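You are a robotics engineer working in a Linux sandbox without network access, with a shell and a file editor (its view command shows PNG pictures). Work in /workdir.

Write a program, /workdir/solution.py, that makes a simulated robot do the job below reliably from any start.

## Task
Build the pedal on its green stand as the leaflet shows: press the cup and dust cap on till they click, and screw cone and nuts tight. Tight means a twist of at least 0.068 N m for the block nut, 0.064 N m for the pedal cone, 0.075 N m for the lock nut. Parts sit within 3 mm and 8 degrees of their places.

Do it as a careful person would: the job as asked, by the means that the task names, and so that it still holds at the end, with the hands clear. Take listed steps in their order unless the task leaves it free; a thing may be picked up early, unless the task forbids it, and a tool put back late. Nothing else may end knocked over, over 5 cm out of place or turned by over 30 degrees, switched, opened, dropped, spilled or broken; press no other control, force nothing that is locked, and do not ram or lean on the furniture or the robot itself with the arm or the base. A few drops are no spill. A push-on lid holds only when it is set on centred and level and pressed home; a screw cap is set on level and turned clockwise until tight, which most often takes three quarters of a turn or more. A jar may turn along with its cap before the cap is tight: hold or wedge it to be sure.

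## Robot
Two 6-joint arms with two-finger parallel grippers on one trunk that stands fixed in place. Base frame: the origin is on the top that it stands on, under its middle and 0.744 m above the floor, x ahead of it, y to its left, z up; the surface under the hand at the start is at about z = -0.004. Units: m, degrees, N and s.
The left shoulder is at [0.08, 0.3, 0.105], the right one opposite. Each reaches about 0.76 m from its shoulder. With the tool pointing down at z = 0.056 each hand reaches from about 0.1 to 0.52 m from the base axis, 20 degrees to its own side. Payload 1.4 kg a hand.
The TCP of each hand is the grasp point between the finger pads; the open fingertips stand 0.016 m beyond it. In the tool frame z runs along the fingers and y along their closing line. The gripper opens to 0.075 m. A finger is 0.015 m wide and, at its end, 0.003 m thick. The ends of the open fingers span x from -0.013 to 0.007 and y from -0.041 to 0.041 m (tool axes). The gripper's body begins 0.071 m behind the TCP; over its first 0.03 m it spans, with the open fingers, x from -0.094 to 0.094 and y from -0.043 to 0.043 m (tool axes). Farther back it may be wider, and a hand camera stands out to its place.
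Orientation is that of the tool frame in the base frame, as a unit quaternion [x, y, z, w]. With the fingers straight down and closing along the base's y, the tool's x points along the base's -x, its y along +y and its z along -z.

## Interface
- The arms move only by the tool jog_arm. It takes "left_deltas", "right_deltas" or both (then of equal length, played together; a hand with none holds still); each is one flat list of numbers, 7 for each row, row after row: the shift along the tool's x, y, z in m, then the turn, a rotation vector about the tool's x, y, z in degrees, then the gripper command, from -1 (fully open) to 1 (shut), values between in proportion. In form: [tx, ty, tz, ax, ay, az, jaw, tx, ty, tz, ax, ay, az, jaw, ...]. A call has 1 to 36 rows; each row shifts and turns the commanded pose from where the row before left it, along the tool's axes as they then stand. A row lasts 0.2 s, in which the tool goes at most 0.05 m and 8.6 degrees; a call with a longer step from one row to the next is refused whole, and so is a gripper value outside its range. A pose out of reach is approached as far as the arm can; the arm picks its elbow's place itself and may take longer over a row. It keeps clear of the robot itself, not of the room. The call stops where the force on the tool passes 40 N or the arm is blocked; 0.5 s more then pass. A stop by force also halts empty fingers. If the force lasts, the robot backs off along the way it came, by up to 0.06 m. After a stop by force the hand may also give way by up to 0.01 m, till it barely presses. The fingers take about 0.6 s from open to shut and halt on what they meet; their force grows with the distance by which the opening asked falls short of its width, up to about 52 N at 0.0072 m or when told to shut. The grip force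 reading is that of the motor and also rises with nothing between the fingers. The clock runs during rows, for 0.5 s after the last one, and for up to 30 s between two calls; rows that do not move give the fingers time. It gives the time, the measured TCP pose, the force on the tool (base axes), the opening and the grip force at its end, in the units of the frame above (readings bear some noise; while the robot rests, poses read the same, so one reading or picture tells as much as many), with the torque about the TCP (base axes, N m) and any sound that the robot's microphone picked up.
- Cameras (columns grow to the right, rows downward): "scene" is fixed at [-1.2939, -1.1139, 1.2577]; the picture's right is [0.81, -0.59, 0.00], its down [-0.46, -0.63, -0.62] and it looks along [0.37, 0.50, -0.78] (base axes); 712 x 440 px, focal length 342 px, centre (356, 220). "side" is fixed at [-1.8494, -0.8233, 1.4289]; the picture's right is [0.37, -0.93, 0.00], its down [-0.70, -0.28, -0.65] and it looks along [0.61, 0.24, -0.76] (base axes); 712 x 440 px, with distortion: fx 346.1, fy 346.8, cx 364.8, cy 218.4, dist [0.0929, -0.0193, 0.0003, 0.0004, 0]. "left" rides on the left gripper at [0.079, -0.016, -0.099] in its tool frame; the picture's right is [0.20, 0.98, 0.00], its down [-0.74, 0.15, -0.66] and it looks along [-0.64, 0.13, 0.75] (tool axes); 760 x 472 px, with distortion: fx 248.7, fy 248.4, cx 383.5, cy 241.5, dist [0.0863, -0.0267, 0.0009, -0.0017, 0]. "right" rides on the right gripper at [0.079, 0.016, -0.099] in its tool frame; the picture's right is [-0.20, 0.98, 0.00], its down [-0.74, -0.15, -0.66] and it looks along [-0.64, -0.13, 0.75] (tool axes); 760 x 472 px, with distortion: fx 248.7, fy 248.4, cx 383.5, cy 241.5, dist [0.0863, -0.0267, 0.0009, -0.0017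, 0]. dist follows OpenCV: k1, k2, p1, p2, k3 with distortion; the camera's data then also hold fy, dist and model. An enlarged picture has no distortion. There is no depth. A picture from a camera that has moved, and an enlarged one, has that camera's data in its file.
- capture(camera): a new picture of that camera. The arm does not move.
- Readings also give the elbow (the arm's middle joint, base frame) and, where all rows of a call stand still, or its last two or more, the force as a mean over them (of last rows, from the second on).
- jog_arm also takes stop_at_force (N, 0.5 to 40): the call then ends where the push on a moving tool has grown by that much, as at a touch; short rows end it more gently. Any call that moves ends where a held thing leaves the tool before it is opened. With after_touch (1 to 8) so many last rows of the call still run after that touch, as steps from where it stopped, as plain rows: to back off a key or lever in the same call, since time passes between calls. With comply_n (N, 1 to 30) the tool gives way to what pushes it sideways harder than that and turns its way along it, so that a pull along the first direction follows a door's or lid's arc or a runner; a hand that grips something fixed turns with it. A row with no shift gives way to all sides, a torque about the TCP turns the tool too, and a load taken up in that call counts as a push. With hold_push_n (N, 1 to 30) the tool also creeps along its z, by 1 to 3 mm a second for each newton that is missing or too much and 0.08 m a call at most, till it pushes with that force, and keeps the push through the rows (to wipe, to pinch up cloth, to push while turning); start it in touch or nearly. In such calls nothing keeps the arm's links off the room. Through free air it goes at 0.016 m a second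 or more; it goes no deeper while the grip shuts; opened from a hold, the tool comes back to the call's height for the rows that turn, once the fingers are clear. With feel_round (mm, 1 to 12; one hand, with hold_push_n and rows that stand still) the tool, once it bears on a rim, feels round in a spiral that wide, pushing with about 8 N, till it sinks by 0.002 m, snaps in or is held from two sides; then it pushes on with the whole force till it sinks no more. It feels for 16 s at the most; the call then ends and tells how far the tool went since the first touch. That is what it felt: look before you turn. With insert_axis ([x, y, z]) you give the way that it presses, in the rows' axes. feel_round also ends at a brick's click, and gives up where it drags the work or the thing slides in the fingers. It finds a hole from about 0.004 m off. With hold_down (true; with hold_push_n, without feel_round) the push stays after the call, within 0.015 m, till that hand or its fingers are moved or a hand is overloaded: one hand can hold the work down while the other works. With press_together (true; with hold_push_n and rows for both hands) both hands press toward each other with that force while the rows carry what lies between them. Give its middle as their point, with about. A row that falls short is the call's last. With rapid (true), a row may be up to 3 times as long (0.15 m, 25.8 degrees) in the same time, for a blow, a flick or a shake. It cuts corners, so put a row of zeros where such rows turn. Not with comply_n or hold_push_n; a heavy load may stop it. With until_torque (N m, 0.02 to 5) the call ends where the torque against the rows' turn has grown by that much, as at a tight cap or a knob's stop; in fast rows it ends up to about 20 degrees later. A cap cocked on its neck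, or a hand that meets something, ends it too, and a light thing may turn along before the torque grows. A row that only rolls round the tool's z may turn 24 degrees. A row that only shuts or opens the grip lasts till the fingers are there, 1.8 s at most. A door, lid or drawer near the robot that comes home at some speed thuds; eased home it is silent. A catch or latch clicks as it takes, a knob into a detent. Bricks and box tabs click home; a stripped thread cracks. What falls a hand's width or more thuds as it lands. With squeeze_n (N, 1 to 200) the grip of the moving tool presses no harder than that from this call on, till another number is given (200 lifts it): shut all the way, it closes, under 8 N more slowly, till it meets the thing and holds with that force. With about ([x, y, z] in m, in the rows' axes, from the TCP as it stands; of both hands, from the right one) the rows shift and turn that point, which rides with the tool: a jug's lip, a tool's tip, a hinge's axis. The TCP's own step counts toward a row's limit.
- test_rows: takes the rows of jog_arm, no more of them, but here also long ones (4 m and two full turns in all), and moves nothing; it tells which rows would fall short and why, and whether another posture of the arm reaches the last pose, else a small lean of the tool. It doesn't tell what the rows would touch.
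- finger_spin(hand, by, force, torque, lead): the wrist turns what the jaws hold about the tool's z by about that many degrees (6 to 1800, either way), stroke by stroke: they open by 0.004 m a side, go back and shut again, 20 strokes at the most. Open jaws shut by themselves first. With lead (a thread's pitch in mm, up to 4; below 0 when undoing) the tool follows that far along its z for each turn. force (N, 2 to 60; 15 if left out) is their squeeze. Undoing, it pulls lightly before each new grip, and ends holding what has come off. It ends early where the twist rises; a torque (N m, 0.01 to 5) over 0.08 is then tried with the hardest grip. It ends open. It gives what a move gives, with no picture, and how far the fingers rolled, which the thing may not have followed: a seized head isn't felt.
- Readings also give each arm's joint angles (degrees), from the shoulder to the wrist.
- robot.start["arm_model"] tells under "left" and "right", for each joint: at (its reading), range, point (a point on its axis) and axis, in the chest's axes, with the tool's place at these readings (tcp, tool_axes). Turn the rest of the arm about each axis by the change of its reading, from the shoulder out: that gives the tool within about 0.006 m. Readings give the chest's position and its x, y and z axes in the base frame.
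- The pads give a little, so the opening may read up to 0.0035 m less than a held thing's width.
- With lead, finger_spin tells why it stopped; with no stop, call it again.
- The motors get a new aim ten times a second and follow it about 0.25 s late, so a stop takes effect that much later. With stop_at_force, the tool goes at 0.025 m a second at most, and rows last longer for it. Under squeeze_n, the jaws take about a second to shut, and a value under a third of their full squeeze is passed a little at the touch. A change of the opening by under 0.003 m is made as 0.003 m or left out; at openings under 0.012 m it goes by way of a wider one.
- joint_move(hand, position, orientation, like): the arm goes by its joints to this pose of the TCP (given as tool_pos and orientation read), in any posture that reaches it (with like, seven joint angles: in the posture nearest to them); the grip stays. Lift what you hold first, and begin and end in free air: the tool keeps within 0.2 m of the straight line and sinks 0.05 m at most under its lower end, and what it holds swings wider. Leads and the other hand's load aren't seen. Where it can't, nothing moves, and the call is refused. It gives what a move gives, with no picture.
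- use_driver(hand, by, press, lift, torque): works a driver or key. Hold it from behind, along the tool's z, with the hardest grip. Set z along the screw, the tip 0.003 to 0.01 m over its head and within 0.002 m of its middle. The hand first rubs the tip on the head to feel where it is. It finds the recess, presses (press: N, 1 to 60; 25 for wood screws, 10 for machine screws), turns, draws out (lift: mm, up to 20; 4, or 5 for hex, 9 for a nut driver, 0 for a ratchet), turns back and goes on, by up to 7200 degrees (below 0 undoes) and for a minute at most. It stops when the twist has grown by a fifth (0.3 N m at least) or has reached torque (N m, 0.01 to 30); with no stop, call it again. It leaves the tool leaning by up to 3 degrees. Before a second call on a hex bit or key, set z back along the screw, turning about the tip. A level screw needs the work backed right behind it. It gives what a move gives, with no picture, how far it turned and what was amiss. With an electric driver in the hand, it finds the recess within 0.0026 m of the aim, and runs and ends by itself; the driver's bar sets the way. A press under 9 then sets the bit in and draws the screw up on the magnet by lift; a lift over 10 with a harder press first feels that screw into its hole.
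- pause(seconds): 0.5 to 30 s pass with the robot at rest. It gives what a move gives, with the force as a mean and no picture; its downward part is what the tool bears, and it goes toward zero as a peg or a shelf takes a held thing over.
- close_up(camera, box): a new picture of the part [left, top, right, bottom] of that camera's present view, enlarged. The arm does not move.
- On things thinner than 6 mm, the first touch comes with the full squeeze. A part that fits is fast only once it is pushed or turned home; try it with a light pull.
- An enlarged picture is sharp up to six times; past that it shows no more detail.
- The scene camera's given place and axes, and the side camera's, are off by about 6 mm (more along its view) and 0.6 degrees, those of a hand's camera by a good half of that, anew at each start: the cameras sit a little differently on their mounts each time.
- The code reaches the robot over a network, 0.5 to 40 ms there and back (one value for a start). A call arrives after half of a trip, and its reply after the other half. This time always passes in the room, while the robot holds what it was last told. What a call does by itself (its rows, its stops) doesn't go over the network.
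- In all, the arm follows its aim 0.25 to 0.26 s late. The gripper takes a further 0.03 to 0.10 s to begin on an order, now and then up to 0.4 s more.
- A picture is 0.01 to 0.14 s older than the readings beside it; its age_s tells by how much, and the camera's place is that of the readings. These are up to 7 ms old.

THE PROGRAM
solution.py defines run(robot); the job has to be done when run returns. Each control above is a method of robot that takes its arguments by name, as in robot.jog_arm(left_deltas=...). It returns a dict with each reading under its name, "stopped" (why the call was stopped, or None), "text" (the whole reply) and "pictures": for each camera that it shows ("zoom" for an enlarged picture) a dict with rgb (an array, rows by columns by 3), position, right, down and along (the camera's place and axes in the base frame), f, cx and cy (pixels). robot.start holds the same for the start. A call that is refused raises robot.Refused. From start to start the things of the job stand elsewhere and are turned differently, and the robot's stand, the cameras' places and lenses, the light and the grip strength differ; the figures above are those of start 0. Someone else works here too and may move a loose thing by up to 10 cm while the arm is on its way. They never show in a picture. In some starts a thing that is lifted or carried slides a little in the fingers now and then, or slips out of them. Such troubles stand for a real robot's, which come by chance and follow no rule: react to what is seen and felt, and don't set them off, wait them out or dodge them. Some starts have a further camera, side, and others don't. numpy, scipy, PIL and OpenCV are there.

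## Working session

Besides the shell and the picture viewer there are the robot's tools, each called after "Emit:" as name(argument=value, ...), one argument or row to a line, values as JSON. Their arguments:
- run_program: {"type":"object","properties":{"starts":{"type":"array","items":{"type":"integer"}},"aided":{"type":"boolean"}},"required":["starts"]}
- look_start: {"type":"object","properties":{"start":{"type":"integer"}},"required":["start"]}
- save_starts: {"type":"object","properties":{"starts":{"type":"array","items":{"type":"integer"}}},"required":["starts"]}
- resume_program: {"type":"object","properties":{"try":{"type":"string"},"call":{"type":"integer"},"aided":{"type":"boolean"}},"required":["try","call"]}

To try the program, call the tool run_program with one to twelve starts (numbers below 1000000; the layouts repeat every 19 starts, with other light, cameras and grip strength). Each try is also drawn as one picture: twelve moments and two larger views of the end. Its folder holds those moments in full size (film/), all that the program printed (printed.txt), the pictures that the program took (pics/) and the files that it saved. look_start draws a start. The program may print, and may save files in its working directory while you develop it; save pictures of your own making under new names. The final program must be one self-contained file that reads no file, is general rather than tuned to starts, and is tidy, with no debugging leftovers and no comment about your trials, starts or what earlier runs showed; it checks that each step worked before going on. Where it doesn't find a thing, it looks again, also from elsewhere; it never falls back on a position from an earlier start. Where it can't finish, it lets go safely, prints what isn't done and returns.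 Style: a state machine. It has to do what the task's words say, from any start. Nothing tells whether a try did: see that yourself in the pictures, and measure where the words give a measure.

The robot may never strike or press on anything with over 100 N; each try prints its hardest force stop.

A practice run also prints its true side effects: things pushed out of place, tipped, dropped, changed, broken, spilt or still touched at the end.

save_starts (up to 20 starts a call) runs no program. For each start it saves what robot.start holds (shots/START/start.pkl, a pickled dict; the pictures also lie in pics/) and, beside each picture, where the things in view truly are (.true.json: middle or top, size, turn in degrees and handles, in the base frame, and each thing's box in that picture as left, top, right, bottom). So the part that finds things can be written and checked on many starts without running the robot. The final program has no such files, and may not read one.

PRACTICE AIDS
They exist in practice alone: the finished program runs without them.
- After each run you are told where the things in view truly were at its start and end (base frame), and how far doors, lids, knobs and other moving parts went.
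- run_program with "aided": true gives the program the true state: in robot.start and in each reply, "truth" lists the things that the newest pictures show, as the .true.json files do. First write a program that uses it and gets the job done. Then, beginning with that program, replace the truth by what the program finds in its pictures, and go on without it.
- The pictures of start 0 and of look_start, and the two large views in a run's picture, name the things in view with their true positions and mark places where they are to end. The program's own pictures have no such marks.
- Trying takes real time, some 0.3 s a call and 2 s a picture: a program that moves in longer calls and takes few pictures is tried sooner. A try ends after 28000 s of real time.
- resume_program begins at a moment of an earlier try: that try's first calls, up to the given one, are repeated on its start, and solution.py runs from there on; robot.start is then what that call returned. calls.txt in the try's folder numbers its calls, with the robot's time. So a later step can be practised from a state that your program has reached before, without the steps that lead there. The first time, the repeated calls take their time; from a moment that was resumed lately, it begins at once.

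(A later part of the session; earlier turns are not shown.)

View /workdir/runs/028_start66/film.png

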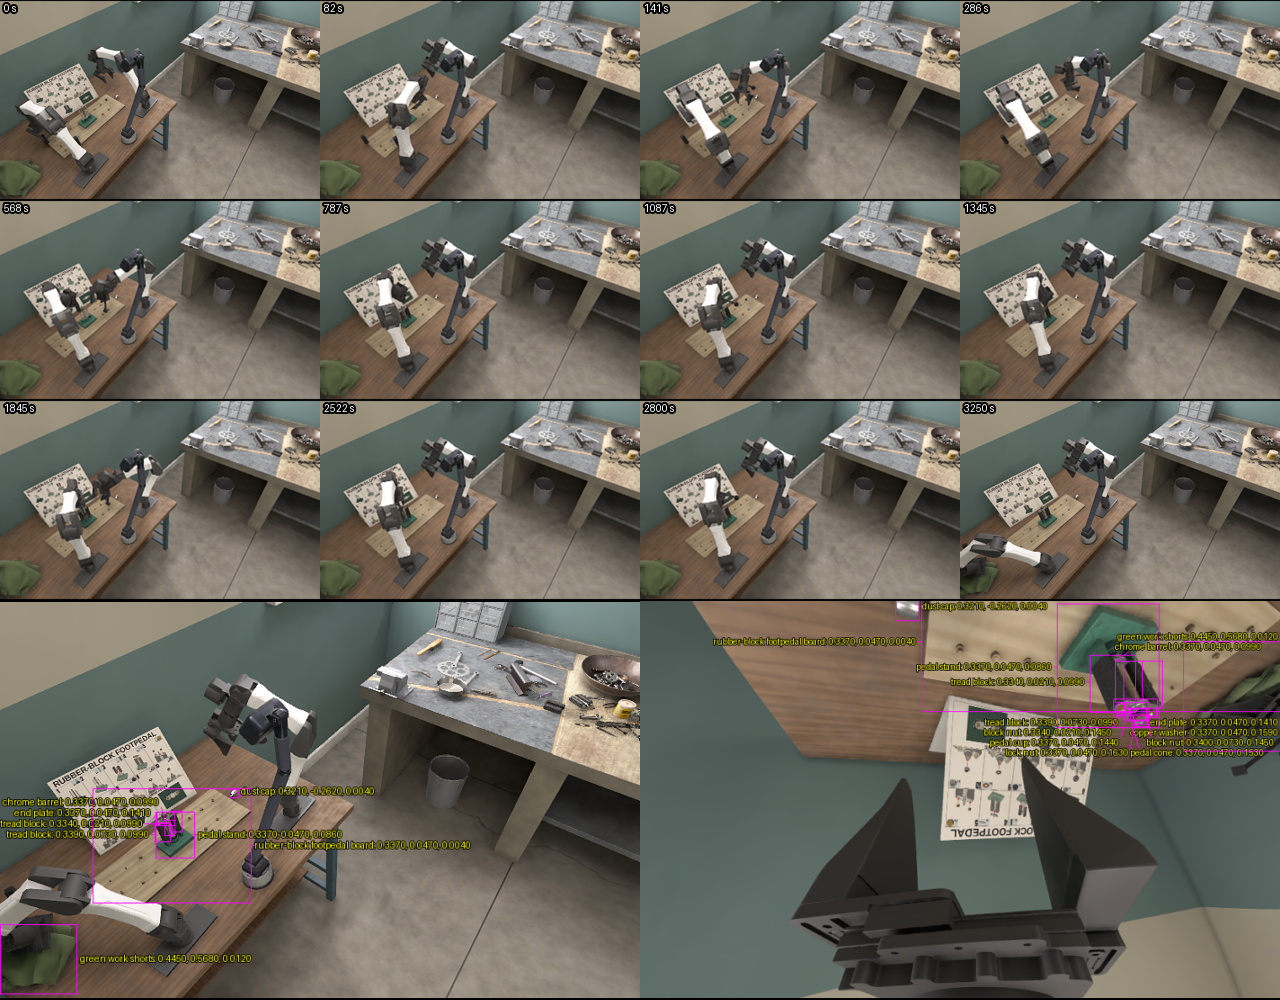

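```bash
cd /workdir && grep -n "SETBACK" runs/028_start66/log.txt | head -3; L=$(grep -n "SETBACK" runs/028_start66/log.txt | head -1 | cut -d: -f1); sed -n "$((L-40)),\$p" runs/028_start66/log.txt | grep -v -e patch -e test_rows | cut -c1-220 | head -130
```

```text
1508:[2010 2874s 6605w 417c p536] SETBACK PICK Setback('the left arm has fallen short')
1515:[2033 2911s 6941w 421c p538] SETBACK PICK Setback('the left arm has fallen short')
1534:[2096 3004s 7760w 432c p549] SETBACK PICK Setback('the fingers do not get to the dust cap')
  turned 33 0.0114 22.0 0.13
  turned 12 0.0114 21.9 0.11
  turned -8 0.0114 22.1 0.1
   pedal 528 left 0.54/487 [-0.2  0.5 -0.4]
   part  528 left 0.78/189 [ 0.3 -0.2 -0.1]
  at [  0.07   0.03 156.73] lean [-0.04 -0.06] yaw 22.3 in hand [  0.07   0.03 156.73] [-0. -0.  1.]
  shut 117 0.0114 25.2
  turned 96 0.0114 25.0 0.08
  turned 75 0.0114 24.9 0.11
  turned 54 0.0114 24.6 0.12
  turned 33 0.0111 25.2 0.14
  turned 12 0.0114 25.2 0.16
  turned -8 0.0114 25.4 0.16
   pedal 529 left 0.54/492 [-0.4  0.1 -0.2]
   part  529 left 0.81/189 [ 0.4 -0.3  0. ]
  at [  0.07   0.03 156.44] lean [-0.02 -0.04] yaw 23.1 in hand [  0.07   0.03 156.44] [-0. -0.  1.]
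  shut 117 0.0114 22.4
  turned 96 0.0114 22.0 0.11
  turned 75 0.0114 22.3 0.13
  turned 54 0.0114 22.2 0.1
  turned 33 0.0114 22.1 0.09
  turned 12 0.0114 22.1 0.18
  turned -8 0.0117 25.1 0.2966666666666667
   pedal 530 left 0.54/491 [-0.1  0.1 -0.1]
   part  530 left 0.83/187 [ 0.5 -0.5  0.2]
  at [  0.07   0.03 156.16] lean [-0.03 -0.06] yaw 32.2 in hand [  0.07   0.03 156.16] [-0. -0.  1.]
   pedal 531 left 0.52/519 [-1.5  1.3  0.4]
   part  531 left 0.83/182 [-0.1 -0.4  0.2]
  at [  0.04  -0.02 156.13] lean [ 0.  -0.1] yaw 31.1 in hand [  0.04  -0.02 156.13] [ 0. -0.  1.]
  shut 62 0.0114 22.7
  turned 45 0.0123 28.5 0.30666666666666664
  sight 532 left 0.7 [-0.6  1.2  0.2 -0.5 -0.1  0.5]
  stand moved 0.7031630247243416 [ 0.84 -0.11  0.    0.    0.   -0.49]
[1991 2841s 6334w 412c p533] == NEXT_STEP lock nut
[1991 2841s 6334w 412c p533] == DECIDE dust cap
[1991 2841s 6334w 412c p533] == PICK dust cap
   part  533 left 0.46/307 [-0.9 -4.  -0.1]
   part  534 left 0.25/172 [ 1.3 -0.7  0.7]
   part  535 left 0.48/305 [ 2.  -0.3  0.2]
  short [-49.14  38.47 104.11  40.41  39.3   80.15] [-49.38  34.05 101.87  42.17  35.89  79.81]
[2010 2874s 6605w 417c p536] SETBACK PICK Setback('the left arm has fallen short')
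[2010 2874s 6605w 417c p536] == RECOVER dust cap
[2015 2881s 6719w 417c p536] == DECIDE dust cap
[2015 2881s 6719w 417c p536] == PICK dust cap
   part  536 left 0.49/307 [ 1.1  4.4 -0.2]
   part  537 left 0.45/305 [-1.8  0.8 -1. ]
  short [-45.05  35.94  99.35  44.26  52.81  83.16] [-45.11  32.38  99.03  45.97  50.82  82.79]
[2033 2911s 6941w 421c p538] SETBACK PICK Setback('the left arm has fallen short')
[2033 2911s 6941w 421c p538] == RECOVER dust cap
  sight 538 right 0.64 [2.1 3.3 1.  0.1 0.1 0.3]
  stand moved 0.6408817268152491 [-1.9  -3.03  0.    0.    0.   -0.33]
   crept [0.2  0.08 0.58]
   crept [0.2  0.08 0.58]
   crept [0.2  0.08 0.58]
  sight 541 right 0.56 [-2.5 -3.7 -0.3  0.1  0.2 -0.2]
  stand moved 0.5588385052275319 [2.43 3.32 0.   0.   0.   0.21]
  sight 542 right 0.63 [-0.3 -0.8 -0.4 -0.2  0.1  0.7]
  stand moved 0.6255175684931902 [ 0.74  1.83  0.    0.    0.   -0.71]
[2055 2946s 7047w 426c p543] == DECIDE dust cap
[2055 2946s 7047w 426c p543] == PICK dust cap
   part  543 left 0.45/307 [-3.7  4.2 -1.2]
   part  544 left 0.46/306 [-0.3  1.4 -0.3]
   part  545 left 0.46/306 [-1.6 -0.5 -0.5]
   part  546 left 0.47/306 [-0.8 -0.1 -0.3]
   part  547 left 0.45/306 [-0.  0. -0.]
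   part  548 left 0.45/306 [-0.2 -0.1 -0. ]
[2096 3004s 7760w 432c p549] SETBACK PICK Setback('the fingers do not get to the dust cap')
[2096 3004s 7760w 432c p549] == RECOVER dust cap
[2101 3011s 7836w 432c p549] == DECIDE dust cap
[2101 3011s 7836w 432c p549] == PICK dust cap
   part  549 left 0.28/307 [1.8 4.  0.4]
   part  550 left 0.55/307 [-7.7 12.5 -0.3]
   part  551 left 0.53/305 [ 1.5 -0.2 -0.6]
   part  552 left 0.49/305 [-0.5 -0.7 -0. ]
  short [-43.28  40.4   90.54  51.82  56.59  83.24] [-43.45  36.69  90.32  52.3   54.24  83.3 ]
[2124 3045s 8182w 436c p553] SETBACK PICK Setback('the left arm has fallen short')
[2124 3045s 8182w 436c p553] == RECOVER dust cap
[2129 3052s 8272w 437c p553] == DECIDE dust cap
[2129 3052s 8272w 437c p553] == PICK dust cap
   part  553 left 0.48/307 [-1.   2.  -0.4]
   part  554 left 0.49/305 [ 0.2  1.2 -0.3]
   part  555 left 0.35/212 [-0.9  1.8  0. ]
  short [-42.64  39.74  91.21  51.06  57.73  85.53] [-42.79  36.16  90.93  51.58  55.54  84.65]
[2150 3077s 8554w 440c p556] SETBACK PICK Setback('the left arm has fallen short')
[2150 3077s 8554w 440c p556] == RECOVER dust cap
  sight 556 right 0.61 [ 2.9  4.3  0.9  0.1 -0.  -0.6]
  stand moved 0.6105920228936174 [-3.01 -5.19  0.    0.    0.    0.56]
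  sight 557 right 0.57 [-1.7 -4.  -0.5  0.1  0.  -0.1]
  stand moved 0.5676764002918763 [1.59 3.82 0.   0.   0.   0.1 ]
  sight 558 right 0.64 [ 0.4  1.6  0.5 -0.1  0.3  0.4]
  stand moved 0.6381445485435805 [ 0.04 -0.93  0.    0.    0.   -0.4 ]
[2168 3118s 8672w 447c p559] == DECIDE dust cap
[2168 3118s 8672w 447c p559] == PICK dust cap
   part  559 left 0.51/307 [-0.6  6.3  0.5]
   part  560 left 0.49/305 [ 0.1 -0.2  0. ]
   part  561 left 0.45/305 [-1.9  1.1 -0.6]
   part  562 left 0.42/305 [-0.6 -0.5  0.6]
   part  563 left 0.46/305 [0.1 0.3 0.1]
   part  564 left 0.45/305 [-0.2 -0.   0.1]
[2209 3176s 9308w 452c p565] SETBACK PICK Setback('the fingers do not get to the dust cap')
[2209 3176s 9308w 452c p565] == RECOVER dust cap
[2214 3183s 9372w 452c p565] == DECIDE dust cap
[2214 3183s 9372w 452c p565] == PICK dust cap
   part  565 left 0.33/307 [1.2 3.1 0.5]
   part  566 left 0.55/307 [-7.2 10.6 -0.3]
   part  567 left 0.53/305 [1.5 0.9 0.5]
   crept [-0.64  0.16  0.33]
   crept [-0.64  0.16  0.33]
   crept [-0.63  0.16  0.23]
   part  570 left 0.37/215 [ 1.2 -0.5  1.1]
  short [-42.27  41.16  89.    50.72  57.16  87.96] [-42.44  37.51  88.75  51.23  54.98  86.66]
[2240 3210s 9680w 456c p571] SETBACK PICK Setback('the left arm has fallen short')
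[2240 3210s 9680w 456c p571] == RECOVER dust cap
[2245 3218s 9764w 456c p571] == DECIDE dust cap
[2245 3218s 9764w 456c p571] == PICK dust cap
   part  571 left 0.49/307 [-0.3  3.9  0.3]
   part  572 left 0.48/305 [-0.2  0.9 -0.1]
   part  573 left 0.37/224 [-0.5 -0.4 -0.1]
[2265 3250s 10023w 461c p574] TIME UP
[2265 3250s 10023w 461c p574] END
```

```bash
cd /workdir && cat src/f_arm.py
```

```text
from e_kin import *


# ---------------------------------------------------------------- one arm

class Setback(Exception):
    """A step that did not work out and may be tried again."""


class Impasse(Setback):
    """A step for which no plan was found."""


class Arm:
    """Moves one arm to true poses, in spite of its friction and of the flaws in its readings."""
    WIDEST = 75 * MM
    HIGH = np.array([0, -20, 80, 85, 90, 0]) * DEG
    PARKED = np.array([18, -20, 80, 85, 90, 0]) * DEG
    STEP_SCATTER = np.array([0.12, 0.25, 0.25, 0.15, 0.15, 0.15]) * DEG
    SLACK = spread(0.7 * MM, 0.12 * DEG)
    STIFFNESS = np.array([80, 80, 80, 10, 10, 10])
    LIMIT_MARGIN = 2 * DEG
    MOST_LAG = 3.5 * DEG
    ROW_DECIMALS = 4  # the robot rounds each row to so many; the remainder is carried over to the next

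    def __init__(self, robot, side):
        self.robot, self.side = robot, side
        self.outward = 1 if side == "left" else -1
        self.told = self.drawn = self.real = Linkage(robot.start, side)
        self.sightings = []
        self.slack = np.zeros(6)
        self.remainder = np.zeros(6)
        self.travelled = 0.0
        self.lag = np.outer([-1, 1], [0.35, 0.6, 0.8, 0.9, 0.65, 0.65]) * DEG
        self.opening = self.WIDEST
        self.part = self.twin = self.way_out = None
        self.sounds = []
        self._take(robot.start)
        self.aim, self.adrift = self.angles, True
        self.lens = robot.start["pictures"][side]
        self.told_eye = apply(inverse(self.hand), self.lens["position"])
        axes = Rotation.from_matrix(np.transpose([self.lens[k] for k in ("right", "down", "along")])).as_matrix()
        self.mount = pose(np.array([79, -16 * self.outward, -99]) * MM, self.hand[:3, :3].T @ axes)
        self.links = [Shape(50).lathe([(radius, -radius), (radius, norm(link) / MM + radius)])
                      for radius, link in zip(LINK_RADII, np.diff(self.told.points[1:5], axis=0))]

    def _take(self, reply):
        self.reply = reply
        self.angles = self.told.read(reply, self.side)
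        self.width = reply[self.side + "_gripper_width"]
        self.sounds += [str(reply["heard"])] if reply.get("heard") else []

    # where it is

    @property
    def hand(self):
        return nudged(self.real.forward(self.angles), self.slack)

    @property
    def foot(self):
        return self.real.points[0]

    def reach(self, hand, seed=None):
        """The motor angles for a true pose of the hand, or None."""
        if seed is None:
            seed = np.array([0, 20, 85, 45, 90, 0]) * DEG
            wrist = apply(hand, np.array([-44, 0, -166]) * MM)
            seed[0] = wrap(heading(self.real.forward(seed)[:3, 3] - self.foot) - heading(wrist - self.foot))
            seed[5] = -heading(self.real.forward(seed)[:3, :3].T @ hand[:3, 0])
        angles = self.real.solve(nudged(hand, -self.slack), seed)
        return angles if self.real.margin(angles) > self.LIMIT_MARGIN else None

    def hand_bodies(self, hand, width):
        fingers = [(shape, hand @ pose(EY * side * width / 2)) for side, shape in FINGERS.items()]
        return [*fingers, (PALM, hand), (CAMERA_CASE, hand @ self.mount)]

    def load(self, hand):
        return [(self.part.shape, hand @ self.part.frame)] if self.part else []

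    def link_bodies(self, angles, linkage=None):
        points = (linkage or self.real).chain(angles)[1]
        return [(shape, pose(a, upright(b - a))) for shape, a, b in zip(self.links, points[1:], points[2:])]

    def bodies(self, angles=None):
        hand, angles = (self.hand, self.angles) if angles is None else (self.real.forward(angles), angles)
        return self.hand_bodies(hand, self.width) + self.link_bodies(angles) + self.load(hand)

    def told_gap(self, angles, twin_angles, enough):
        """The gap between the arms as the robot itself reckons it. It cuts short any move that would close this gap."""
        return clearance(*(arm.hand_bodies(arm.told.forward(at), 0)[2:] + arm.link_bodies(at, arm.told)
                           for arm, at in ((self, angles), (self.twin, twin_angles))), enough)

    def allowed_beside(self, angles, twin_postures):
        return all(self.told_gap(angles, twin_angles, 11 * MM) >= 11 * MM for twin_angles in twin_postures)

    def learn(self, angles, camera, information):
        """Takes in where the camera truly is at these motor angles; information is that of its pose."""
        to_hand = lever((camera @ inverse(self.mount))[:3, 3] - camera[:3, 3])
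        covariance = to_hand @ np.linalg.inv(information + np.eye(6)) @ to_hand.T + self.SLACK
        self.sightings.append((angles, camera, covariance))
        self.recalibrate()

    def recalibrate(self):
        self.real = self.drawn.calibrated([(angles, camera @ inverse(self.mount), covariance)
                                           for angles, camera, covariance in self.sightings])
        self.slack = np.zeros(6)

    # moving

    def steps(self, path):
        """The shifts and turns, in the tool's axes, that take the commanded pose along the motor angles of path."""
        frames = [self.told.forward(angles) for angles in (self.aim, *path)]
        return np.array([difference(inverse(a) @ b, HERE) for a, b in itertools.pairwise(frames)]) / np.repeat([1, DEG], 3)

    def allows(self, path):
        """Whether the robot would follow the path without giving way to its own body."""
        steps = self.steps(path[::-1][::len(path) // 36 + 1][::-1])
        rows = np.c_[steps, np.zeros(len(steps))].ravel().tolist()
        text = self.robot.test_rows(**{self.side + "_deltas": rows})["text"]  # DEV
        if "every row" not in text: trace("  !! test_rows", text[-200:], path[-1] / DEG)  # DEV
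        return "would meet" not in text  # DEV
        return "would meet" not in self.robot.test_rows(**{self.side + "_deltas": rows})["text"]

    def command(self, aims, openings=None, **options):
        """Sends the motors through aims, a row or more for each. Tells why the call stopped early, if it did."""
        rows = []
        for aim, opening in zip(aims, [self.opening] * len(aims) if openings is None else openings):
            aim = np.clip(aim, self.told.limits[:, 0] + 0.5 * DEG, self.told.limits[:, 1] - 0.5 * DEG)
            for count in itertools.count(1):
                steps = self.steps(np.linspace(self.aim, aim, count + 1)[1:])
                if (np.linalg.norm(steps.reshape(-1, 2, 3), axis=2) < (48 * MM, 8.3)).all():
                    break
            jaw = np.clip(1 - 2 * opening / self.WIDEST, -1, 1)
            for step in steps:
                rows.append([*(step + self.remainder).round(self.ROW_DECIMALS), jaw])
                self.remainder += step - rows[-1][:6]
            self.travelled += sweep(aim - self.aim) + 0.1 * MM
            self.aim, self.opening = aim, opening
        for first in range(0, len(rows), 36):
            deltas = {self.side + "_deltas": np.ravel(rows[first:first + 36]).tolist()}
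            self._take(self.robot.jog_arm(**deltas, **options))
            if self.reply["stopped"]:
                self.twin._take(self.reply)
                for arm in (self, self.twin):
                    arm.aim, arm.adrift = arm.angles, True
                return self.reply["stopped"]
        return None

    def leading(self, path):
        """Aims that lead each joint along path by the lag that its friction causes, and each joint's last way."""
        aims, way = [], np.zeros(6)
        for before, angles in zip([self.angles, *path], path):
            way = np.clip(way + (angles - before) / (0.04 * DEG), -1, 1)
            aims.append(angles + (self.lag[0] * (1 - way) + self.lag[1] * (1 + way)) / 2)
        return aims, way

    def drive(self, path, free=True):
        """Goes through the motor angles of path; in free air it learns the joints' lag from where it ends."""
        aims, way = self.leading(path)
        brisk = sweep(path[-1] - [self.angles, *path][-2]) > 15 * MM
        stopped = self.command(aims + aims[-1:] * (3 if brisk and free else 1))
        if stopped:
            raise Setback(f"the {self.side} arm was stopped: {stopped}")
        if free and np.abs(self.aim - self.angles).max() > self.MOST_LAG:
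            self.rest()
            if np.abs(self.aim - self.angles).max() > self.MOST_LAG:
                trace("  short", self.aim / DEG, self.angles / DEG)  # DEV
                self.aim, self.adrift = self.angles, True
                raise Setback(f"the {self.side} arm has fallen short")
        lag = self.aim - self.angles
        for joint in np.nonzero(free & (np.abs(way) == 1) & (np.abs(lag) < 2.2 * DEG))[0]:
            row = int(way[joint] > 0)
            self.lag[row, joint] += np.clip(0.2 * (lag[joint] - self.lag[row, joint]), -0.07 * DEG, 0.07 * DEG)

    def line(self, start, end, seed, pace):
        """Motor angles that take the hand straight from start to end by pace a row, or None."""
        twist, path = difference(end, start), []
        count = int(max(norm(twist[:3]), 0.15 * norm(twist[3:])) / pace) + 1
        for k in range(1, count + 1):
            path.append(self.reach(nudged(start, twist * k / count), path[-1] if path else seed))
            if path[-1] is None:
                return None
        return path

    def glide(self, hand, pace=10 * MM, free=True):
        path = self.line(self.hand, hand, self.angles, pace)
        if path is None or free and sweep(path[-1] - self.angles) > 25 * MM and not self.allows(path):
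            raise Setback(f"the {self.side} arm cannot reach")
        self.drive(path, free)

    def nudge(self, hand, point, weights, free=True):
        """One small move toward a pose, by those joints that spoil least with their scatter at the point."""
        carry = weights @ lever(point - self.hand[:3, 3])
        error, effects = carry @ difference(hand, self.hand), carry @ self.real.jacobian(self.angles)[1]
        choices = []
        for used in itertools.product((0, 1), repeat=6):
            columns = effects * used
            step = np.linalg.solve(columns.T @ columns + 1e-5 * np.eye(6), columns.T @ error)
            if any(used):
                choices.append((norm(columns @ step - error) ** 2 + norm(columns * self.STEP_SCATTER) ** 2, step))
        self.drive([self.angles + min(choices, key=lambda choice: choice[0])[1]], free)

    def miss(self, hand, point, weights):
        return norm(weights @ lever(point - self.hand[:3, 3]) @ difference(hand, self.hand))

    def settle(self, hand, point, weights, tolerance, tries=6):
        for _ in range(tries):
            if self.miss(hand, point, weights) < tolerance:
                break
            self.nudge(hand, point, weights)

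    def rest(self):
        self._take(self.robot.pause(seconds=0.5))

    def let_go(self, opening):
        """Eases the joints, so that the hand does not spring aside, and opens the fingers."""
        eased = self.leading([self.angles])[0][0]
        self.command([eased] * 3, [self.opening, opening, opening])

    def back_out(self):
        """Leaves a tight place along the straight way by which the hand came in."""
        if self.way_out:
            way, end = self.way_out
            lengths = np.arange((end - self.hand[:3, 3]) @ way, 0, -4 * MM)
            path = next(filter(None, (self.line(self.hand, shifted(self.hand, length * way), self.angles, 8 * MM)
                                      for length in lengths)), None)
            if path:
                self.drive(path, free=False)
            self.way_out = None

    def take_bearings(self):
        """In free air, makes the robot's commanded pose agree with the aim that is kept here."""
        if self.adrift:
            frame = self.told.forward(self.aim)
            with contextlib.suppress(self.robot.Refused):
                self._take(self.robot.joint_move(hand=self.side, position=frame[:3, 3].tolist(),
                                                 orientation=Rotation.from_matrix(frame[:3, :3]).as_quat().tolist(),
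                                                 like=np.insert(self.aim / DEG, 2, 0).tolist()))
                self.adrift = False

    def set_opening(self, opening, **options):
        if opening != self.opening or options:
            self.command([self.aim] * 2, [opening] * 2, **options)

    def holds(self, width):
        return -4 * MM < self.width - width < 0.16 * width + 0.5 * MM

    # seeing

    def camera(self, hand=None, blockers=()):
        hand = self.hand if hand is None else hand
        return Camera(self.lens, hand @ self.mount, [*self.hand_bodies(hand, self.width)[:3], *blockers])

    def faces(self, points):
        camera = self.camera()
        return camera.inside(camera.project(points)).any() and norm(points.mean(axis=0) - camera.eye) < 0.33

    def _picture(self, points, border):
        if points is None:
            return self.robot.capture(camera=self.side)["pictures"][self.side]
        camera = self.camera()
        pixels = np.clip(camera.project(points), 0, camera.size)
        low, high = pixels.min(axis=0), pixels.max(axis=0)
        size = camera.size * np.clip(((high - low + 2 * border) / camera.size).max(), 1 / 6, 0.7)
        corner = np.clip((low + high - size) / 2, 0, camera.size - size)
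        return self.robot.close_up(camera=self.side, box=[int(v) for v in (*corner, *(corner + size))])["pictures"]["zoom"]

    def look(self, points=None, blockers=(), border=12):
        """A picture with the arm at rest, enlarged around the points if any are given."""
        for _ in range(3):
            picture = self._picture(points, border)
            if norm(apply(self.told.forward(self.angles), self.told_eye) - picture["position"]) < 0.6 * MM:
                break
            trace("   crept", (apply(self.told.forward(self.angles), self.told_eye) - picture["position"]) / MM)  # DEV
            self.rest()
        camera = self.camera(blockers=blockers)
        return View(picture, camera.frame, camera.blockers)
```

```bash
cd /workdir && sed -n '1995,2016p' runs/028_start66/calls.txt | cut -c1-200; echo ...; tail -28 runs/028_start66/calls.txt | cut -c1-260; ls runs/028_start66 | grep -v -e '^v[0-9]' | head -50; cat dev/rec.py
```

```text
1995 2857.3 s jog_arm
1996 2857.3 s close_up
1997 2859.6 s jog_arm
1998 2859.6 s test_rows
1999 2862.5 s jog_arm
2000 2863.9 s jog_arm
2001 2865.2 s jog_arm
2002 2866.5 s jog_arm
2003 2867.8 s jog_arm
2004 2869.1 s jog_arm
2005 2870.4 s jog_arm
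2006 2870.4 s close_up
2007 2870.6 s close_up
2008 2870.8 s test_rows
2009 2872.7 s jog_arm
2010 2873.7 s pause
2011 2874.7 s pause
2012 2876.0 s jog_arm
2013 2878.8 s jog_arm
2014 2879.8 s pause
2015 2880.9 s jog_arm
2016 2884.9 s jog_arm
...
2238 3208.0 s pause
2239 3209.4 s jog_arm
2240 3210.4 s pause
2241 3211.5 s pause
2242 3212.8 s jog_arm
2243 3215.9 s jog_arm
2244 3216.9 s pause
2245 3218.0 s jog_arm
2246 3222.1 s jog_arm
2247 3222.8 s test_rows
2248 3223.5 s joint_move
2249 3231.2 s jog_arm
2250 3233.0 s jog_arm
2251 3233.0 s close_up
2252 3235.3 s jog_arm
2253 3235.3 s test_rows
2254 3238.2 s jog_arm
2255 3238.2 s close_up
2256 3238.4 s test_rows
2257 3240.1 s jog_arm
2258 3241.5 s jog_arm
2259 3242.8 s jog_arm
2260 3244.1 s jog_arm
2261 3245.4 s jog_arm
2262 3246.8 s jog_arm
2263 3248.1 s jog_arm
2264 3248.1 s close_up
2265 3249.6 s jog_arm
calls.txt
ck1066.pkl
ck109.pkl
ck1197.pkl
ck1310.pkl
ck1626.pkl
ck1717.pkl
ck1991.pkl
ck2015.pkl
ck2055.pkl
ck2101.pkl
ck2129.pkl
ck2168.pkl
ck2214.pkl
ck2245.pkl
ck298.pkl
ck401.pkl
ck481.pkl
ck562.pkl
ck814.pkl
film
film.png
log.txt
pics
printed.txt
solution.py
views.pkl
import pickle,time,os,traceback
np.set_printoptions(precision=2,suppress=True,linewidth=170)
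JOB=[None]; COUNT=[0]
class Stop(BaseException): pass
def _wrap():
    look=Arm.look
    def logged(self,points=None,*a,**k):
        v=look(self,points,*a,**k); c=JOB[0].cell; v.n=self.robot.pics-1
        e=dict(n=v.n,side=self.side,frame=v.frame,hand=self.hand,width=self.width,angles=self.angles,clock=self.reply['clock'],pic=dict(f=v.focal[0],fy=v.focal[1],cx=v.centre[0]+.5,cy=v.centre[1]+.5,dist=v.dist),truth=self.robot.truth,call=self.robot.calls,arms=[(a.hand,a.width,a.mount,a.real.chain(a.angles)[1]) for a in c.arms],parts=[(p.kind.name,None if p.frame is None else p.place,bool(p.holder)) for p in c.parts])
        with open('views.pkl','ab') as f: pickle.dump(e,f)
        return v
    Arm.look=logged
_wrap()
class Spy:
    def __init__(s,robot): s.r=robot; s.start=robot.start; s.Refused=robot.Refused; s.truth=robot.start.get('truth'); s.calls=s.pics=0; s.clock=0; s.t0=time.time()
    def __getattr__(s,n):
        def call(**k):
            if time.time()-s.t0>globals().get('WALL_LIMIT',9000) or s.clock>globals().get('SIM_LIMIT',1e9): raise Stop
            r=getattr(s.r,n)(**k); s.calls+=1; s.pics+=n in('capture','close_up'); s.clock=r.get('clock',s.clock)
            if r.get('pictures'): s.truth=r.get('truth')
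            odd={k:v for k,v in r.items() if k in('heard','stopped') and v}
            if odd: trace('  !!',s.calls,n,odd)
            return r
        return call
def note(*a): r=JOB[0].cell.arms[0].robot; trace('[%d %.0fs %.0fw %.0fc p%d]'%(r.calls,r.clock,time.time()-r.t0,time.process_time(),r.pics),*a)
def watch(job,state,trouble=None):
    if trouble is not None:
        note('SETBACK',state.name,repr(trouble))
        if not isinstance(trouble,Setback): trace(traceback.format_exc())
    else:
        if state is State.DECIDE: checkpoint(job)
        note('==',state.name,job.steps[0].kind.name if job.steps else '')
class _P(pickle.Pickler):
    def persistent_id(s,o):
        if isinstance(o,Spy): return 'robot'
        if isinstance(o,Step): return 'STEPS[%d]'%STEPS.index(o)
        if isinstance(o,Band): return repr(o)
        if isinstance(o,State): return 'State.'+o.name
        if isinstance(o,(Shape,Kind)):
            for k,v in globals().items():
                if v is o and k.isupper(): return k
        if isinstance(o,type) and globals().get(o.__name__) is o and o.__module__==Arm.__module__: return o.__name__
def checkpoint(job):
    c=job.cell; keep=c._hands,c.postures,job.planner.postures; c._hands={}; c.postures=job.planner.postures=None
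    for a in c.arms: a.reply={k:v for k,v in a.reply.items() if k not in('pictures','truth')}; a.lens={**a.lens,'rgb':np.zeros((472,760,0))}
    with open('ck%d.pkl'%c.arms[0].robot.calls,'wb') as f: _P(f).dump(job)
    c._hands,c.postures,job.planner.postures=keep
def unpack(data,robot):
    import io
    class U(pickle.Unpickler):
        def persistent_load(s,k): return robot if k=='robot' else eval(k)
    job=U(io.BytesIO(data)).load(); r=np.random.default_rng(0)
    job.cell.postures=r.uniform(*Cell.POSTURE_RANGE,(12000,6))*DEG; job.planner.postures=r.uniform(*Planner.MEETING_RANGE,(15000,6))*DEG
    for a in job.cell.arms: a.__dict__.setdefault('remainder',np.zeros(6))
    job.planner.__dict__.setdefault('daring',False); job.handler.gauge.__dict__.setdefault('firm',False)
    return job
def tweak(job,robot): pass
def run(robot):
    import base64,zlib
    robot=Spy(robot)
    if 'CK' in globals(): job=unpack(zlib.decompress(base64.b64decode(CK)),robot); job.first=State.DECIDE; robot.calls=CKCALL
    else: job=Job(robot)
    JOB[0]=job; job.troubles=Exception; tweak(job,robot)
    try: job.run()
    except Stop: note('TIME UP'); print('dev limit at',job.steps[0].kind.name)
    note('END')
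```

```bash
cd /workdir && cat src/h_cell.py; cat src/e_kin.py
```

```text
from g_find import *


# ---------------------------------------------------------------- the workplace

class Cell:
    """Both arms and all that they must keep clear of. Poses are in the board's frame, whose origin is under the stand."""
    BERTH = 20 * MM
    STAND_POINTS = np.array([(0, 0, 165), (55, 40, 19), (55, -40, 19), (-55, 40, 19), (-55, -40, 19)]) * MM
    POSTURE_RANGE = (-25, -30, 40, 10, 45, -100), (100, 60, 140, 85, 135, 100)

    def __init__(self, robot):
        self.arms = [Arm(robot, "left"), Arm(robot, "right")]
        self.arms[0].twin, self.arms[1].twin = self.arms[::-1]
        self.board = HERE
        self.backdrop = []
        self.parts = [Part(step.kind) for step in STEPS]
        self.random = np.random.default_rng(0)
        self.postures = self.random.uniform(*self.POSTURE_RANGE, (12000, 6)) * DEG
        self.setbacks = 0
        self._hands = {}

    @property
    def floor(self):
        return [(TABLE, self.board), (BOARD, self.board)]

    @property
    def trunk_axes(self):
        return rotation(EZ * (heading(self.arms[0].foot - self.arms[1].foot) - np.pi / 2))

    @property
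    def furniture(self):
        """The leaflet, the wall behind it, and the robot's pole, which stands between the arms' feet."""
        pole = np.mean([arm.foot - self.trunk_axes @ arm.told.points[0] for arm in self.arms], axis=0)
        return [*self.backdrop, (POLE, pose(pole, self.trunk_axes))]

    @property
    def plinths(self):
        return [(PLINTH, pose(arm.foot, self.trunk_axes)) for arm in self.arms]

    def peg(self, step):
        return self.board @ pose(np.array(step.peg) * MM)

    def inward(self, points):
        """How far inside the board's rim the points lie."""
        return (BOARD_HALF - np.abs(apply(inverse(self.board), points)[..., :2])).min(axis=-1)

    def ground(self, part):
        """Raises a part that seems to have sunk into the board or the table."""
        corners = apply(part.frame, part.shape.corners)
        sunk = np.where(self.inward(corners) > 6 * MM, 0, TABLE_LEVEL) - corners[:, 2]
        part.frame = shifted(part.frame, max(0.0, sunk.max()) * EZ)

    def small_things(self, without=()):
        """The stand, the parts that no hand holds, and the bare pegs."""
        lying = [part for part in self.parts if part.frame is not None and part.holder is None]
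        pegs = [pose(self.peg(step)[:3, 3] * (1, 1, 0)) for step in STEPS]
        return [(STAND, HERE), *((part.shape, part.frame) for part in lying if part not in without),
                *((PEG, peg) for peg in pegs if all(norm(part.frame[:2, 3] - peg[:2, 3]) > 12 * MM for part in lying))]

    def things(self, without=()):
        return self.floor + self.furniture + self.small_things(without)

    def heard(self, *words):
        return any(word in sound for arm in self.arms for sound in arm.sounds for word in words)

    def hush(self):
        for arm in self.arms:
            arm.sounds.clear()

    def hands(self, arm):
        """The hand's pose in each of the sample postures."""
        if arm not in self._hands:
            self._hands[arm] = np.array([arm.real.forward(angles) for angles in self.postures])
        return self._hands[arm]

    def room(self, arm, angles, enough, also=()):
        """The room, up to enough, that an arm has to the known things, and over the height of any loose thing."""
        frame, links = arm.real.forward(angles), arm.link_bodies(angles)
        hand = arm.hand_bodies(frame, arm.width) + arm.load(frame)
        obstacles = [*self.things(), *arm.twin.bodies(), *also]
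        half = clearance(links, obstacles, arm.told_gap(angles, arm.twin.angles, enough / 2))
        return np.array([clearance(hand, [*obstacles, links[0]], 2 * half), clearance(hand, [(CLUTTER, HERE)], enough)])

    def passable(self, arm, route):
        ends = [(angles, self.room(arm, angles, self.BERTH)) for angles in (route[0], route[-1])]
        for angles in self.random.permutation(stepped(route, 15 * MM)):
            needed = np.min([room - 2 * MM + 0.06 * sweep(angles - at) for at, room in ends], axis=0)
            if (self.room(arm, angles, self.BERTH) < np.minimum(needed, self.BERTH)).any():
                return False
        return True

    def routes(self, arm, goal):
        """Ways through joint space from where the arm is to goal: the shorter ones first, or after a setback the higher."""
        def rising(angles, lift, share, scatter=0.0):
            lifted = angles - np.eye(6)[1] * lift * DEG
            return [angles, lifted, lifted + share * np.r_[0, (arm.HIGH - lifted)[1:]] + self.random.normal(0, scatter, 6)]

        shares = [(0, 0), (0.25, 0), (0, 0.25), (0.25, 0.25), (0.6, 0.25), (0.25, 0.6), (0.6, 0.6), (1, 1)]
        for (first, second), lift in itertools.product(shares[::-1] if self.setbacks % 2 else shares, (0, 6)):
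            yield rising(arm.angles, lift, first) + rising(goal, lift, second)[::-1]
        for _ in range(200):
            out, back = (rising(end, self.random.uniform(0, 8), self.random.random(), 10 * DEG) for end in (arm.angles, goal))
            if all(arm.real.margin(angles) > arm.LIMIT_MARGIN for angles in (out[-1], back[-1])):
                yield out + back[::-1]

    def go_to_any(self, arm, goals):
        """Takes the arm to the first of a few goals to which there is a free way, and tells whether there was one."""
        for goal in itertools.islice(goals, 6):
            for route in itertools.islice((route for route in self.routes(arm, goal) if self.passable(arm, route)), 5):
                path = stepped(route, 45 * MM)
                if arm.allows(path):
                    arm.take_bearings()
                    arm.slack = np.zeros(6)
                    arm.drive(path)
                    arm.take_bearings()
                    return True
        return False

    def travel(self, arm, goal):
        if not self.go_to_any(arm, [goal]):
            raise Setback(f"the {arm.side} arm has no free way")

    def make_room(self, descent, swing=0.0):
        """Parks the other arm out of the way of a descent, and of a swing of the hand to either side at its end."""
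        hands = [turned(descent.hand, EZ * side * swing, descent.place[:3, 3]) for side in (-1, 1)]
        ends = [descent.arm.reach(hand, descent.below) for hand in hands]
        self.park(descent.arm.twin, [descent.above, descent.below, *(angles for angles in ends if angles is not None)])

    def enter(self, descent):
        """Takes an arm to the start of a descent, and notes that as its way out."""
        arm = descent.arm
        self.travel(arm, descent.above)
        arm.way_out = descent.way, arm.hand[:3, 3]

    def viewpoints(self, arm, points, cost, blockers, berth=1.5 * BERTH, also=()):
        """Free postures from which the arm's camera sees the points, by the cost of the camera's offset from them."""
        cameras = self.hands(arm) @ arm.mount
        offsets = cameras[:, :3, 3] - np.mean(points, axis=0)
        x, y, z = np.einsum("ijk,ij->ki", cameras[:, :3, :3], -offsets)
        ahead = np.nonzero((np.abs(x) < 0.75 * z) & (y > -0.7 * z) & (y < 0.1 * z))[0]
        for angles in self.postures[ahead[np.argsort(cost(offsets[ahead], self.postures[ahead]))]]:
            if arm.camera(arm.real.forward(angles), blockers).sees(points, 15).all() \
                    and self.room(arm, angles, berth, also).min() >= berth:
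                yield angles

    def look(self, arm, points=None, without=(), **options):
        """A picture in which all but the shapes and parts in without count as standing in the way."""
        blockers = [body for body in self.things(without) + self.plinths + arm.twin.bodies() if body[0] not in without]
        return arm.look(points, blockers, **options)

    # getting to know the place

    def raise_arms(self):
        self._hands.clear()
        for arm in self.arms:
            arm.real = arm.told
            if arm.command([np.r_[np.clip(arm.angles[0], 0, arm.PARKED[0]), arm.HIGH[1:]]]):
                raise Setback(f"the {arm.side} arm cannot rise")
            arm.take_bearings()

    def glances(self, arm):
        """Pictures from high up, turning farther toward the middle each time."""
        for swing, roll in ((15, -45), (40, 0), (45, -40), (70, 0), (10, 0)):
            whim = self.random.uniform(-3, 3, 6) * (2, 1, 1, 0, 2, 3) * min(self.setbacks, 2)
            arm.drive([arm.HIGH + (whim + (swing, 0, 0, 0, 0, roll)) * DEG])
            yield arm.look()

    def find_board(self):
        """Sets the board's frame, with y toward the leaflet, and places both arms in it."""
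        half_turn, board = pose(axes=rotation(EZ * np.pi)), None
        for arm in self.arms:
            seen = []
            for view in self.glances(arm):
                fit = find_stand(view)
                if fit.score > 0.48:
                    stand = fit_edges([view], [(STAND, HERE), (BOARD, HERE)], fit.frame, spread(20 * MM, 6 * DEG)).frame
                    board = levelled(stand) if board is None else board
                    stand = stand if stand[:3, 0] @ board[:3, 0] > 0 else stand @ half_turn
                    seen.append((arm.angles, view.moved(inverse(stand))))
                if len(seen) == 2:
                    break
            if not seen:
                raise Setback(f"the {arm.side} camera does not find the stand")
            if arm is self.arms[0]:
                leaflet = find_leaflet([view for _, view in seen])
                if leaflet.score < 0.4:
                    raise Setback("the leaflet is not found")
                turn = HERE if leaflet.frame[1, 3] > 0 else half_turn
                board, seen = board @ turn, [(angles, view.moved(turn)) for angles, view in seen]
                self.backdrop = [(LEAFLET, turn @ leaflet.frame), (WALL, HERE)]
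            arm.drawn, arm.sightings = arm.told.bent(np.zeros((7, 6)), inverse(board)), []
            for angles, view in seen:
                arm.learn(angles, view.frame, np.linalg.inv(spread(3 * MM, 0.4 * DEG)))
            arm.drive([arm.PARKED])

    def sight_stand(self, arm, reach):
        """A picture of the stand, which may show up to the angle reach off its place, and the stand's fit in it."""
        built = [part for part in self.parts if part.step and part.kind in (BLOCK, PLATE)]
        view = self.look(arm, STAND.corners, [STAND, BOARD, TABLE, *built], border=reach * arm.lens["f"])
        guesses = [turned(HERE, unit(STAND.middle - view.eye) * roll, STAND.middle) for roll in np.linspace(-reach, reach, 5)]
        bodies = [(STAND, HERE), *((part.shape, part.frame) for part in built)]
        fit = best_fit(view, bodies, guesses, reach * view.focal[0], lambda f: spread(50 * MM, 20 * DEG))
        trace("  sight", view.n, arm.side, round(fit.score, 2), (difference(inverse(fit.frame) @ arm.hand, arm.hand) / np.repeat([MM, DEG], 3)).round(1))  # DEV
        return view, fit

    def follow_stand(self):
        """Looks whether the stand has moved on the board, and takes the frame of all poses along with it."""
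        def cost(offsets, postures):
            known = np.min([np.linalg.norm(postures - angles, axis=1) for angles, _, _ in arm.sightings], axis=0)
            return 8 * np.abs(np.linalg.norm(offsets, axis=1) - 0.25) + known + 0.35 * np.linalg.norm(postures - arm.angles, axis=1)

        arm = min(self.arms, key=lambda arm: (arm.part is not None, norm(arm.hand[:2, 3])))
        self.park(arm.twin)
        for attempt in range(3):
            postures = self.viewpoints(arm, self.STAND_POINTS, cost, self.furniture + arm.twin.bodies())
            if not self.go_to_any(arm, itertools.islice(postures, attempt, None)):
                return
            near = self.sight_stand(arm, 5 * DEG)[1]
            fit = near if near.score > 0.4 else find_stand(arm.look())
            moved = pose(apply(fit.frame, 0.1 * EZ) * (1, 1, 0), rotation(EZ * wrap(heading(fit.frame[:3, 0]), np.pi)))
            trace("  stand moved", fit.score, difference(moved, HERE) / np.repeat([MM, DEG], 3))  # DEV
            if fit.score > 0.4 and norm(difference(moved, HERE) / np.repeat([2.5 * MM, 0.7 * DEG], 3)) > 1:
                self.move_frame(inverse(moved))
            elif fit is near:
                return

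    def move_frame(self, change):
        self.board, self.backdrop = change @ self.board, placed(self.backdrop, change)
        for part in self.parts:
            if part.frame is not None and not (part.step or part.holder):
                part.frame = change @ part.frame
        for arm in self.arms:
            arm.drawn = arm.drawn.bent(np.zeros((7, 6)), change)
            arm.sightings = [(angles, change @ camera, covariance) for angles, camera, covariance in arm.sightings]
            arm.recalibrate()
        self._hands.clear()

    def calibrate(self, arm):
        """Views the stand from postures that differ as much as they can."""
        def cost(offsets, postures):
            novelty = np.min([np.linalg.norm(postures - angles, axis=1) for angles, _, _ in arm.sightings], axis=0)
            away = np.linalg.norm(postures - arm.angles, axis=1)
            return 8 * np.abs(np.linalg.norm(offsets, axis=1) - distance) - np.minimum(novelty, 1.2) + 0.35 * away

        for distance in np.r_[0.36, 0.33, 0.3, [0.25] * 8]:
            berth = self.BERTH * np.interp(len(arm.sightings), (2, 6), (3.5, 1.5))
            blockers = self.furniture + arm.twin.bodies()
            if self.go_to_any(arm, self.viewpoints(arm, self.STAND_POINTS, cost, blockers, berth)):
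                view, fit = self.sight_stand(arm, np.interp(len(arm.sightings), (2, 6), (7, 3)) * DEG)
                if fit.score > 0.48:
                    arm.learn(arm.angles, inverse(fit.frame) @ view.frame, lever(-view.eye).T @ fit.info @ lever(-view.eye))
        mount = find_mount(arm)
        if len(arm.sightings) < 9 or mount is None:
            raise Setback(f"the {arm.side} arm's camera has not seen enough")
        arm.mount = mount
        arm.recalibrate()
        del self._hands[arm]

    def park(self, arm, twin_postures=()):
        """Puts an arm up, and swings it aside if the other arm needs the room in one of its postures to come."""
        worker = [body for angles in twin_postures for body in arm.twin.bodies(angles)]
        goals = [np.r_[swing * DEG, arm.PARKED[1:]] for swing in (0, -25, -50, 45, 70)]
        goals = [arm.PARKED, *(goal for goal in goals if clearance(arm.bodies(goal), self.furniture, 50 * MM) >= 50 * MM)]
        goals.sort(key=lambda goal: -clearance(arm.bodies(goal), worker, 80 * MM))
        if sweep(arm.angles - goals[0]) > 50 * MM and not self.go_to_any(arm, goals):
            raise Setback(f"the {arm.side} arm has no free way")
from d_view import *


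# ---------------------------------------------------------------- kinematics

def sweep(change):
    """About how far any part of an arm goes at most when its joints turn by change."""
    return float(np.abs(change) @ (0.45, 0.45, 0.35, 0.22, 0.17, 0.14))


def stepped(route, pace):
    """The joint angles along a route, in steps that sweep no more than pace."""
    return [angles for start, end in itertools.pairwise(route)
            for angles in np.linspace(start, end, int(np.ceil(sweep(end - start) / pace)) + 1)[1:]] or route[-1:]


class Linkage:
    """One arm's joints as the robot's model gives them. Angles in radians."""
    JOINTS = [0, 1, 3, 4, 5, 6]
    BALANCE = np.array([1, 1, 1, 0.25, 0.25, 0.25])

    def __init__(self, start, side):
        model = start["arm_model"][side]
        chest = pose(start["chest position"], Rotation.from_matrix(np.transpose(start["chest axes"])).as_matrix())
        self.rest = np.array(model["at"])[self.JOINTS] * DEG
        self.limits = np.array(model["range"])[self.JOINTS] * DEG
        self.points = apply(chest, np.array(model["point"])[self.JOINTS])
        self.axes = unit(np.array(model["axis"])[self.JOINTS]) @ chest[:3, :3].T
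        self.tool = chest @ pose(model["tcp"], Rotation.from_matrix(np.transpose(model["tool_axes"])).as_matrix())

    def chain(self, angles):
        """The tool's pose, a point on each joint's axis, and how each link has turned from its rest."""
        turns, points, shift = [np.eye(3)], np.empty((6, 3)), np.zeros(3)
        for i in range(6):
            points[i] = turns[i] @ self.points[i] + shift
            turns.append(turns[i] @ rotation(self.axes[i] * (angles[i] - self.rest[i])))
            shift = points[i] - turns[-1] @ self.points[i]
        return pose(shift, turns[-1]) @ self.tool, points, np.array(turns)

    def forward(self, angles):
        return self.chain(angles)[0]

    def jacobian(self, angles):
        tool, points, turns = self.chain(angles)
        axes = np.einsum("ijk,ik->ij", turns[:6], self.axes)
        return tool, np.vstack([np.cross(axes, tool[:3, 3] - points).T, axes.T])

    def solve(self, goal, seed):
        """Joint angles near seed for a tool pose, whatever the joints' limits; None if the arm is too short."""
        angles = np.array(seed, float)
        for _ in range(25):
            tool, jacobian = self.jacobian(angles)
            error, jacobian = difference(goal, tool) * self.BALANCE, jacobian * self.BALANCE[:, None]
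            if norm(error) < 1e-5:
                return angles
            step = np.linalg.solve(jacobian.T @ jacobian + 1e-5 * np.eye(6), jacobian.T @ error)
            angles += step * min(1.0, 0.5 / np.abs(step).max())
        return None

    def margin(self, angles):
        if angles is None:
            return -np.pi
        return float(min((angles - self.limits[:, 0]).min(), (self.limits[:, 1] - angles).min()))

    def read(self, reply, side):
        """The motors' angles, from the joint readings and the finer reading of the tool's pose together."""
        angles = np.array(reply[side + "_joint angles"])[self.JOINTS] * DEG
        told = pose(reply[side + "_tool_pos"], Rotation.from_quat(reply[side + "_orientation"]).as_matrix())
        tool, jacobian = self.jacobian(angles)
        weight = np.repeat([1 / (0.1 * MM), 1 / (0.06 * DEG)], 3)
        jacobian = jacobian * weight[:, None]
        return angles + np.linalg.solve(jacobian.T @ jacobian + np.eye(6) / (0.06 * DEG) ** 2,
                                        jacobian.T @ (weight * difference(told, tool)))

    def bent(self, flaws, frame=HERE):
        """A copy that stands at frame and is nudged by one row of flaws at each joint and at the tool."""
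        result = copy.deepcopy(self)
        for i, pivot in enumerate([*self.points, self.tool[:3, 3]]):
            frame = frame @ nudged(pose(pivot), flaws[i]) @ pose(-pivot)
            if i < 6:
                result.points[i], result.axes[i] = apply(frame, pivot), frame[:3, :3] @ self.axes[i]
        result.tool = frame @ self.tool
        return result

    def likely_flaws(self):
        """The covariance of the flaws of a light arm."""
        blocks = [spread(20 * MM, np.array([1.5, 1.5, 4]) * DEG)]
        for link, axis in zip(np.diff(self.points, axis=0), self.axes[1:]):
            blocks.append(spread(0.5 * MM, 0.6 * DEG) + block_diag(np.outer(link, link) * 0.02 ** 2,
                                                                   np.outer(axis, axis) * (2.2 * DEG) ** 2))
        return block_diag(*blocks, spread(3 * MM, 0.5 * DEG))

    def calibrated(self, sightings):
        """The bent copy that best explains the sightings: (motor angles, true tool pose, its covariance)."""
        prior, flaws = np.linalg.inv(self.likely_flaws()), np.zeros((7, 6))
        for _ in range(5):
            linkage, normal, pull = self.bent(flaws), prior.copy(), -prior @ flaws.ravel()
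            for angles, seen, covariance in sightings:
                tool, points, turns = linkage.chain(angles)
                rows = np.hstack([lever(tool[:3, 3] - pivot) @ np.kron(np.eye(2), turn)
                                  for pivot, turn in zip([*points, tool[:3, 3]], turns)])
                weighted = np.linalg.solve(covariance, rows).T
                normal += weighted @ rows
                pull += weighted @ difference(seen, tool)
            flaws = flaws + np.linalg.solve(normal, pull).reshape(7, 6)
        return self.bent(flaws)
```

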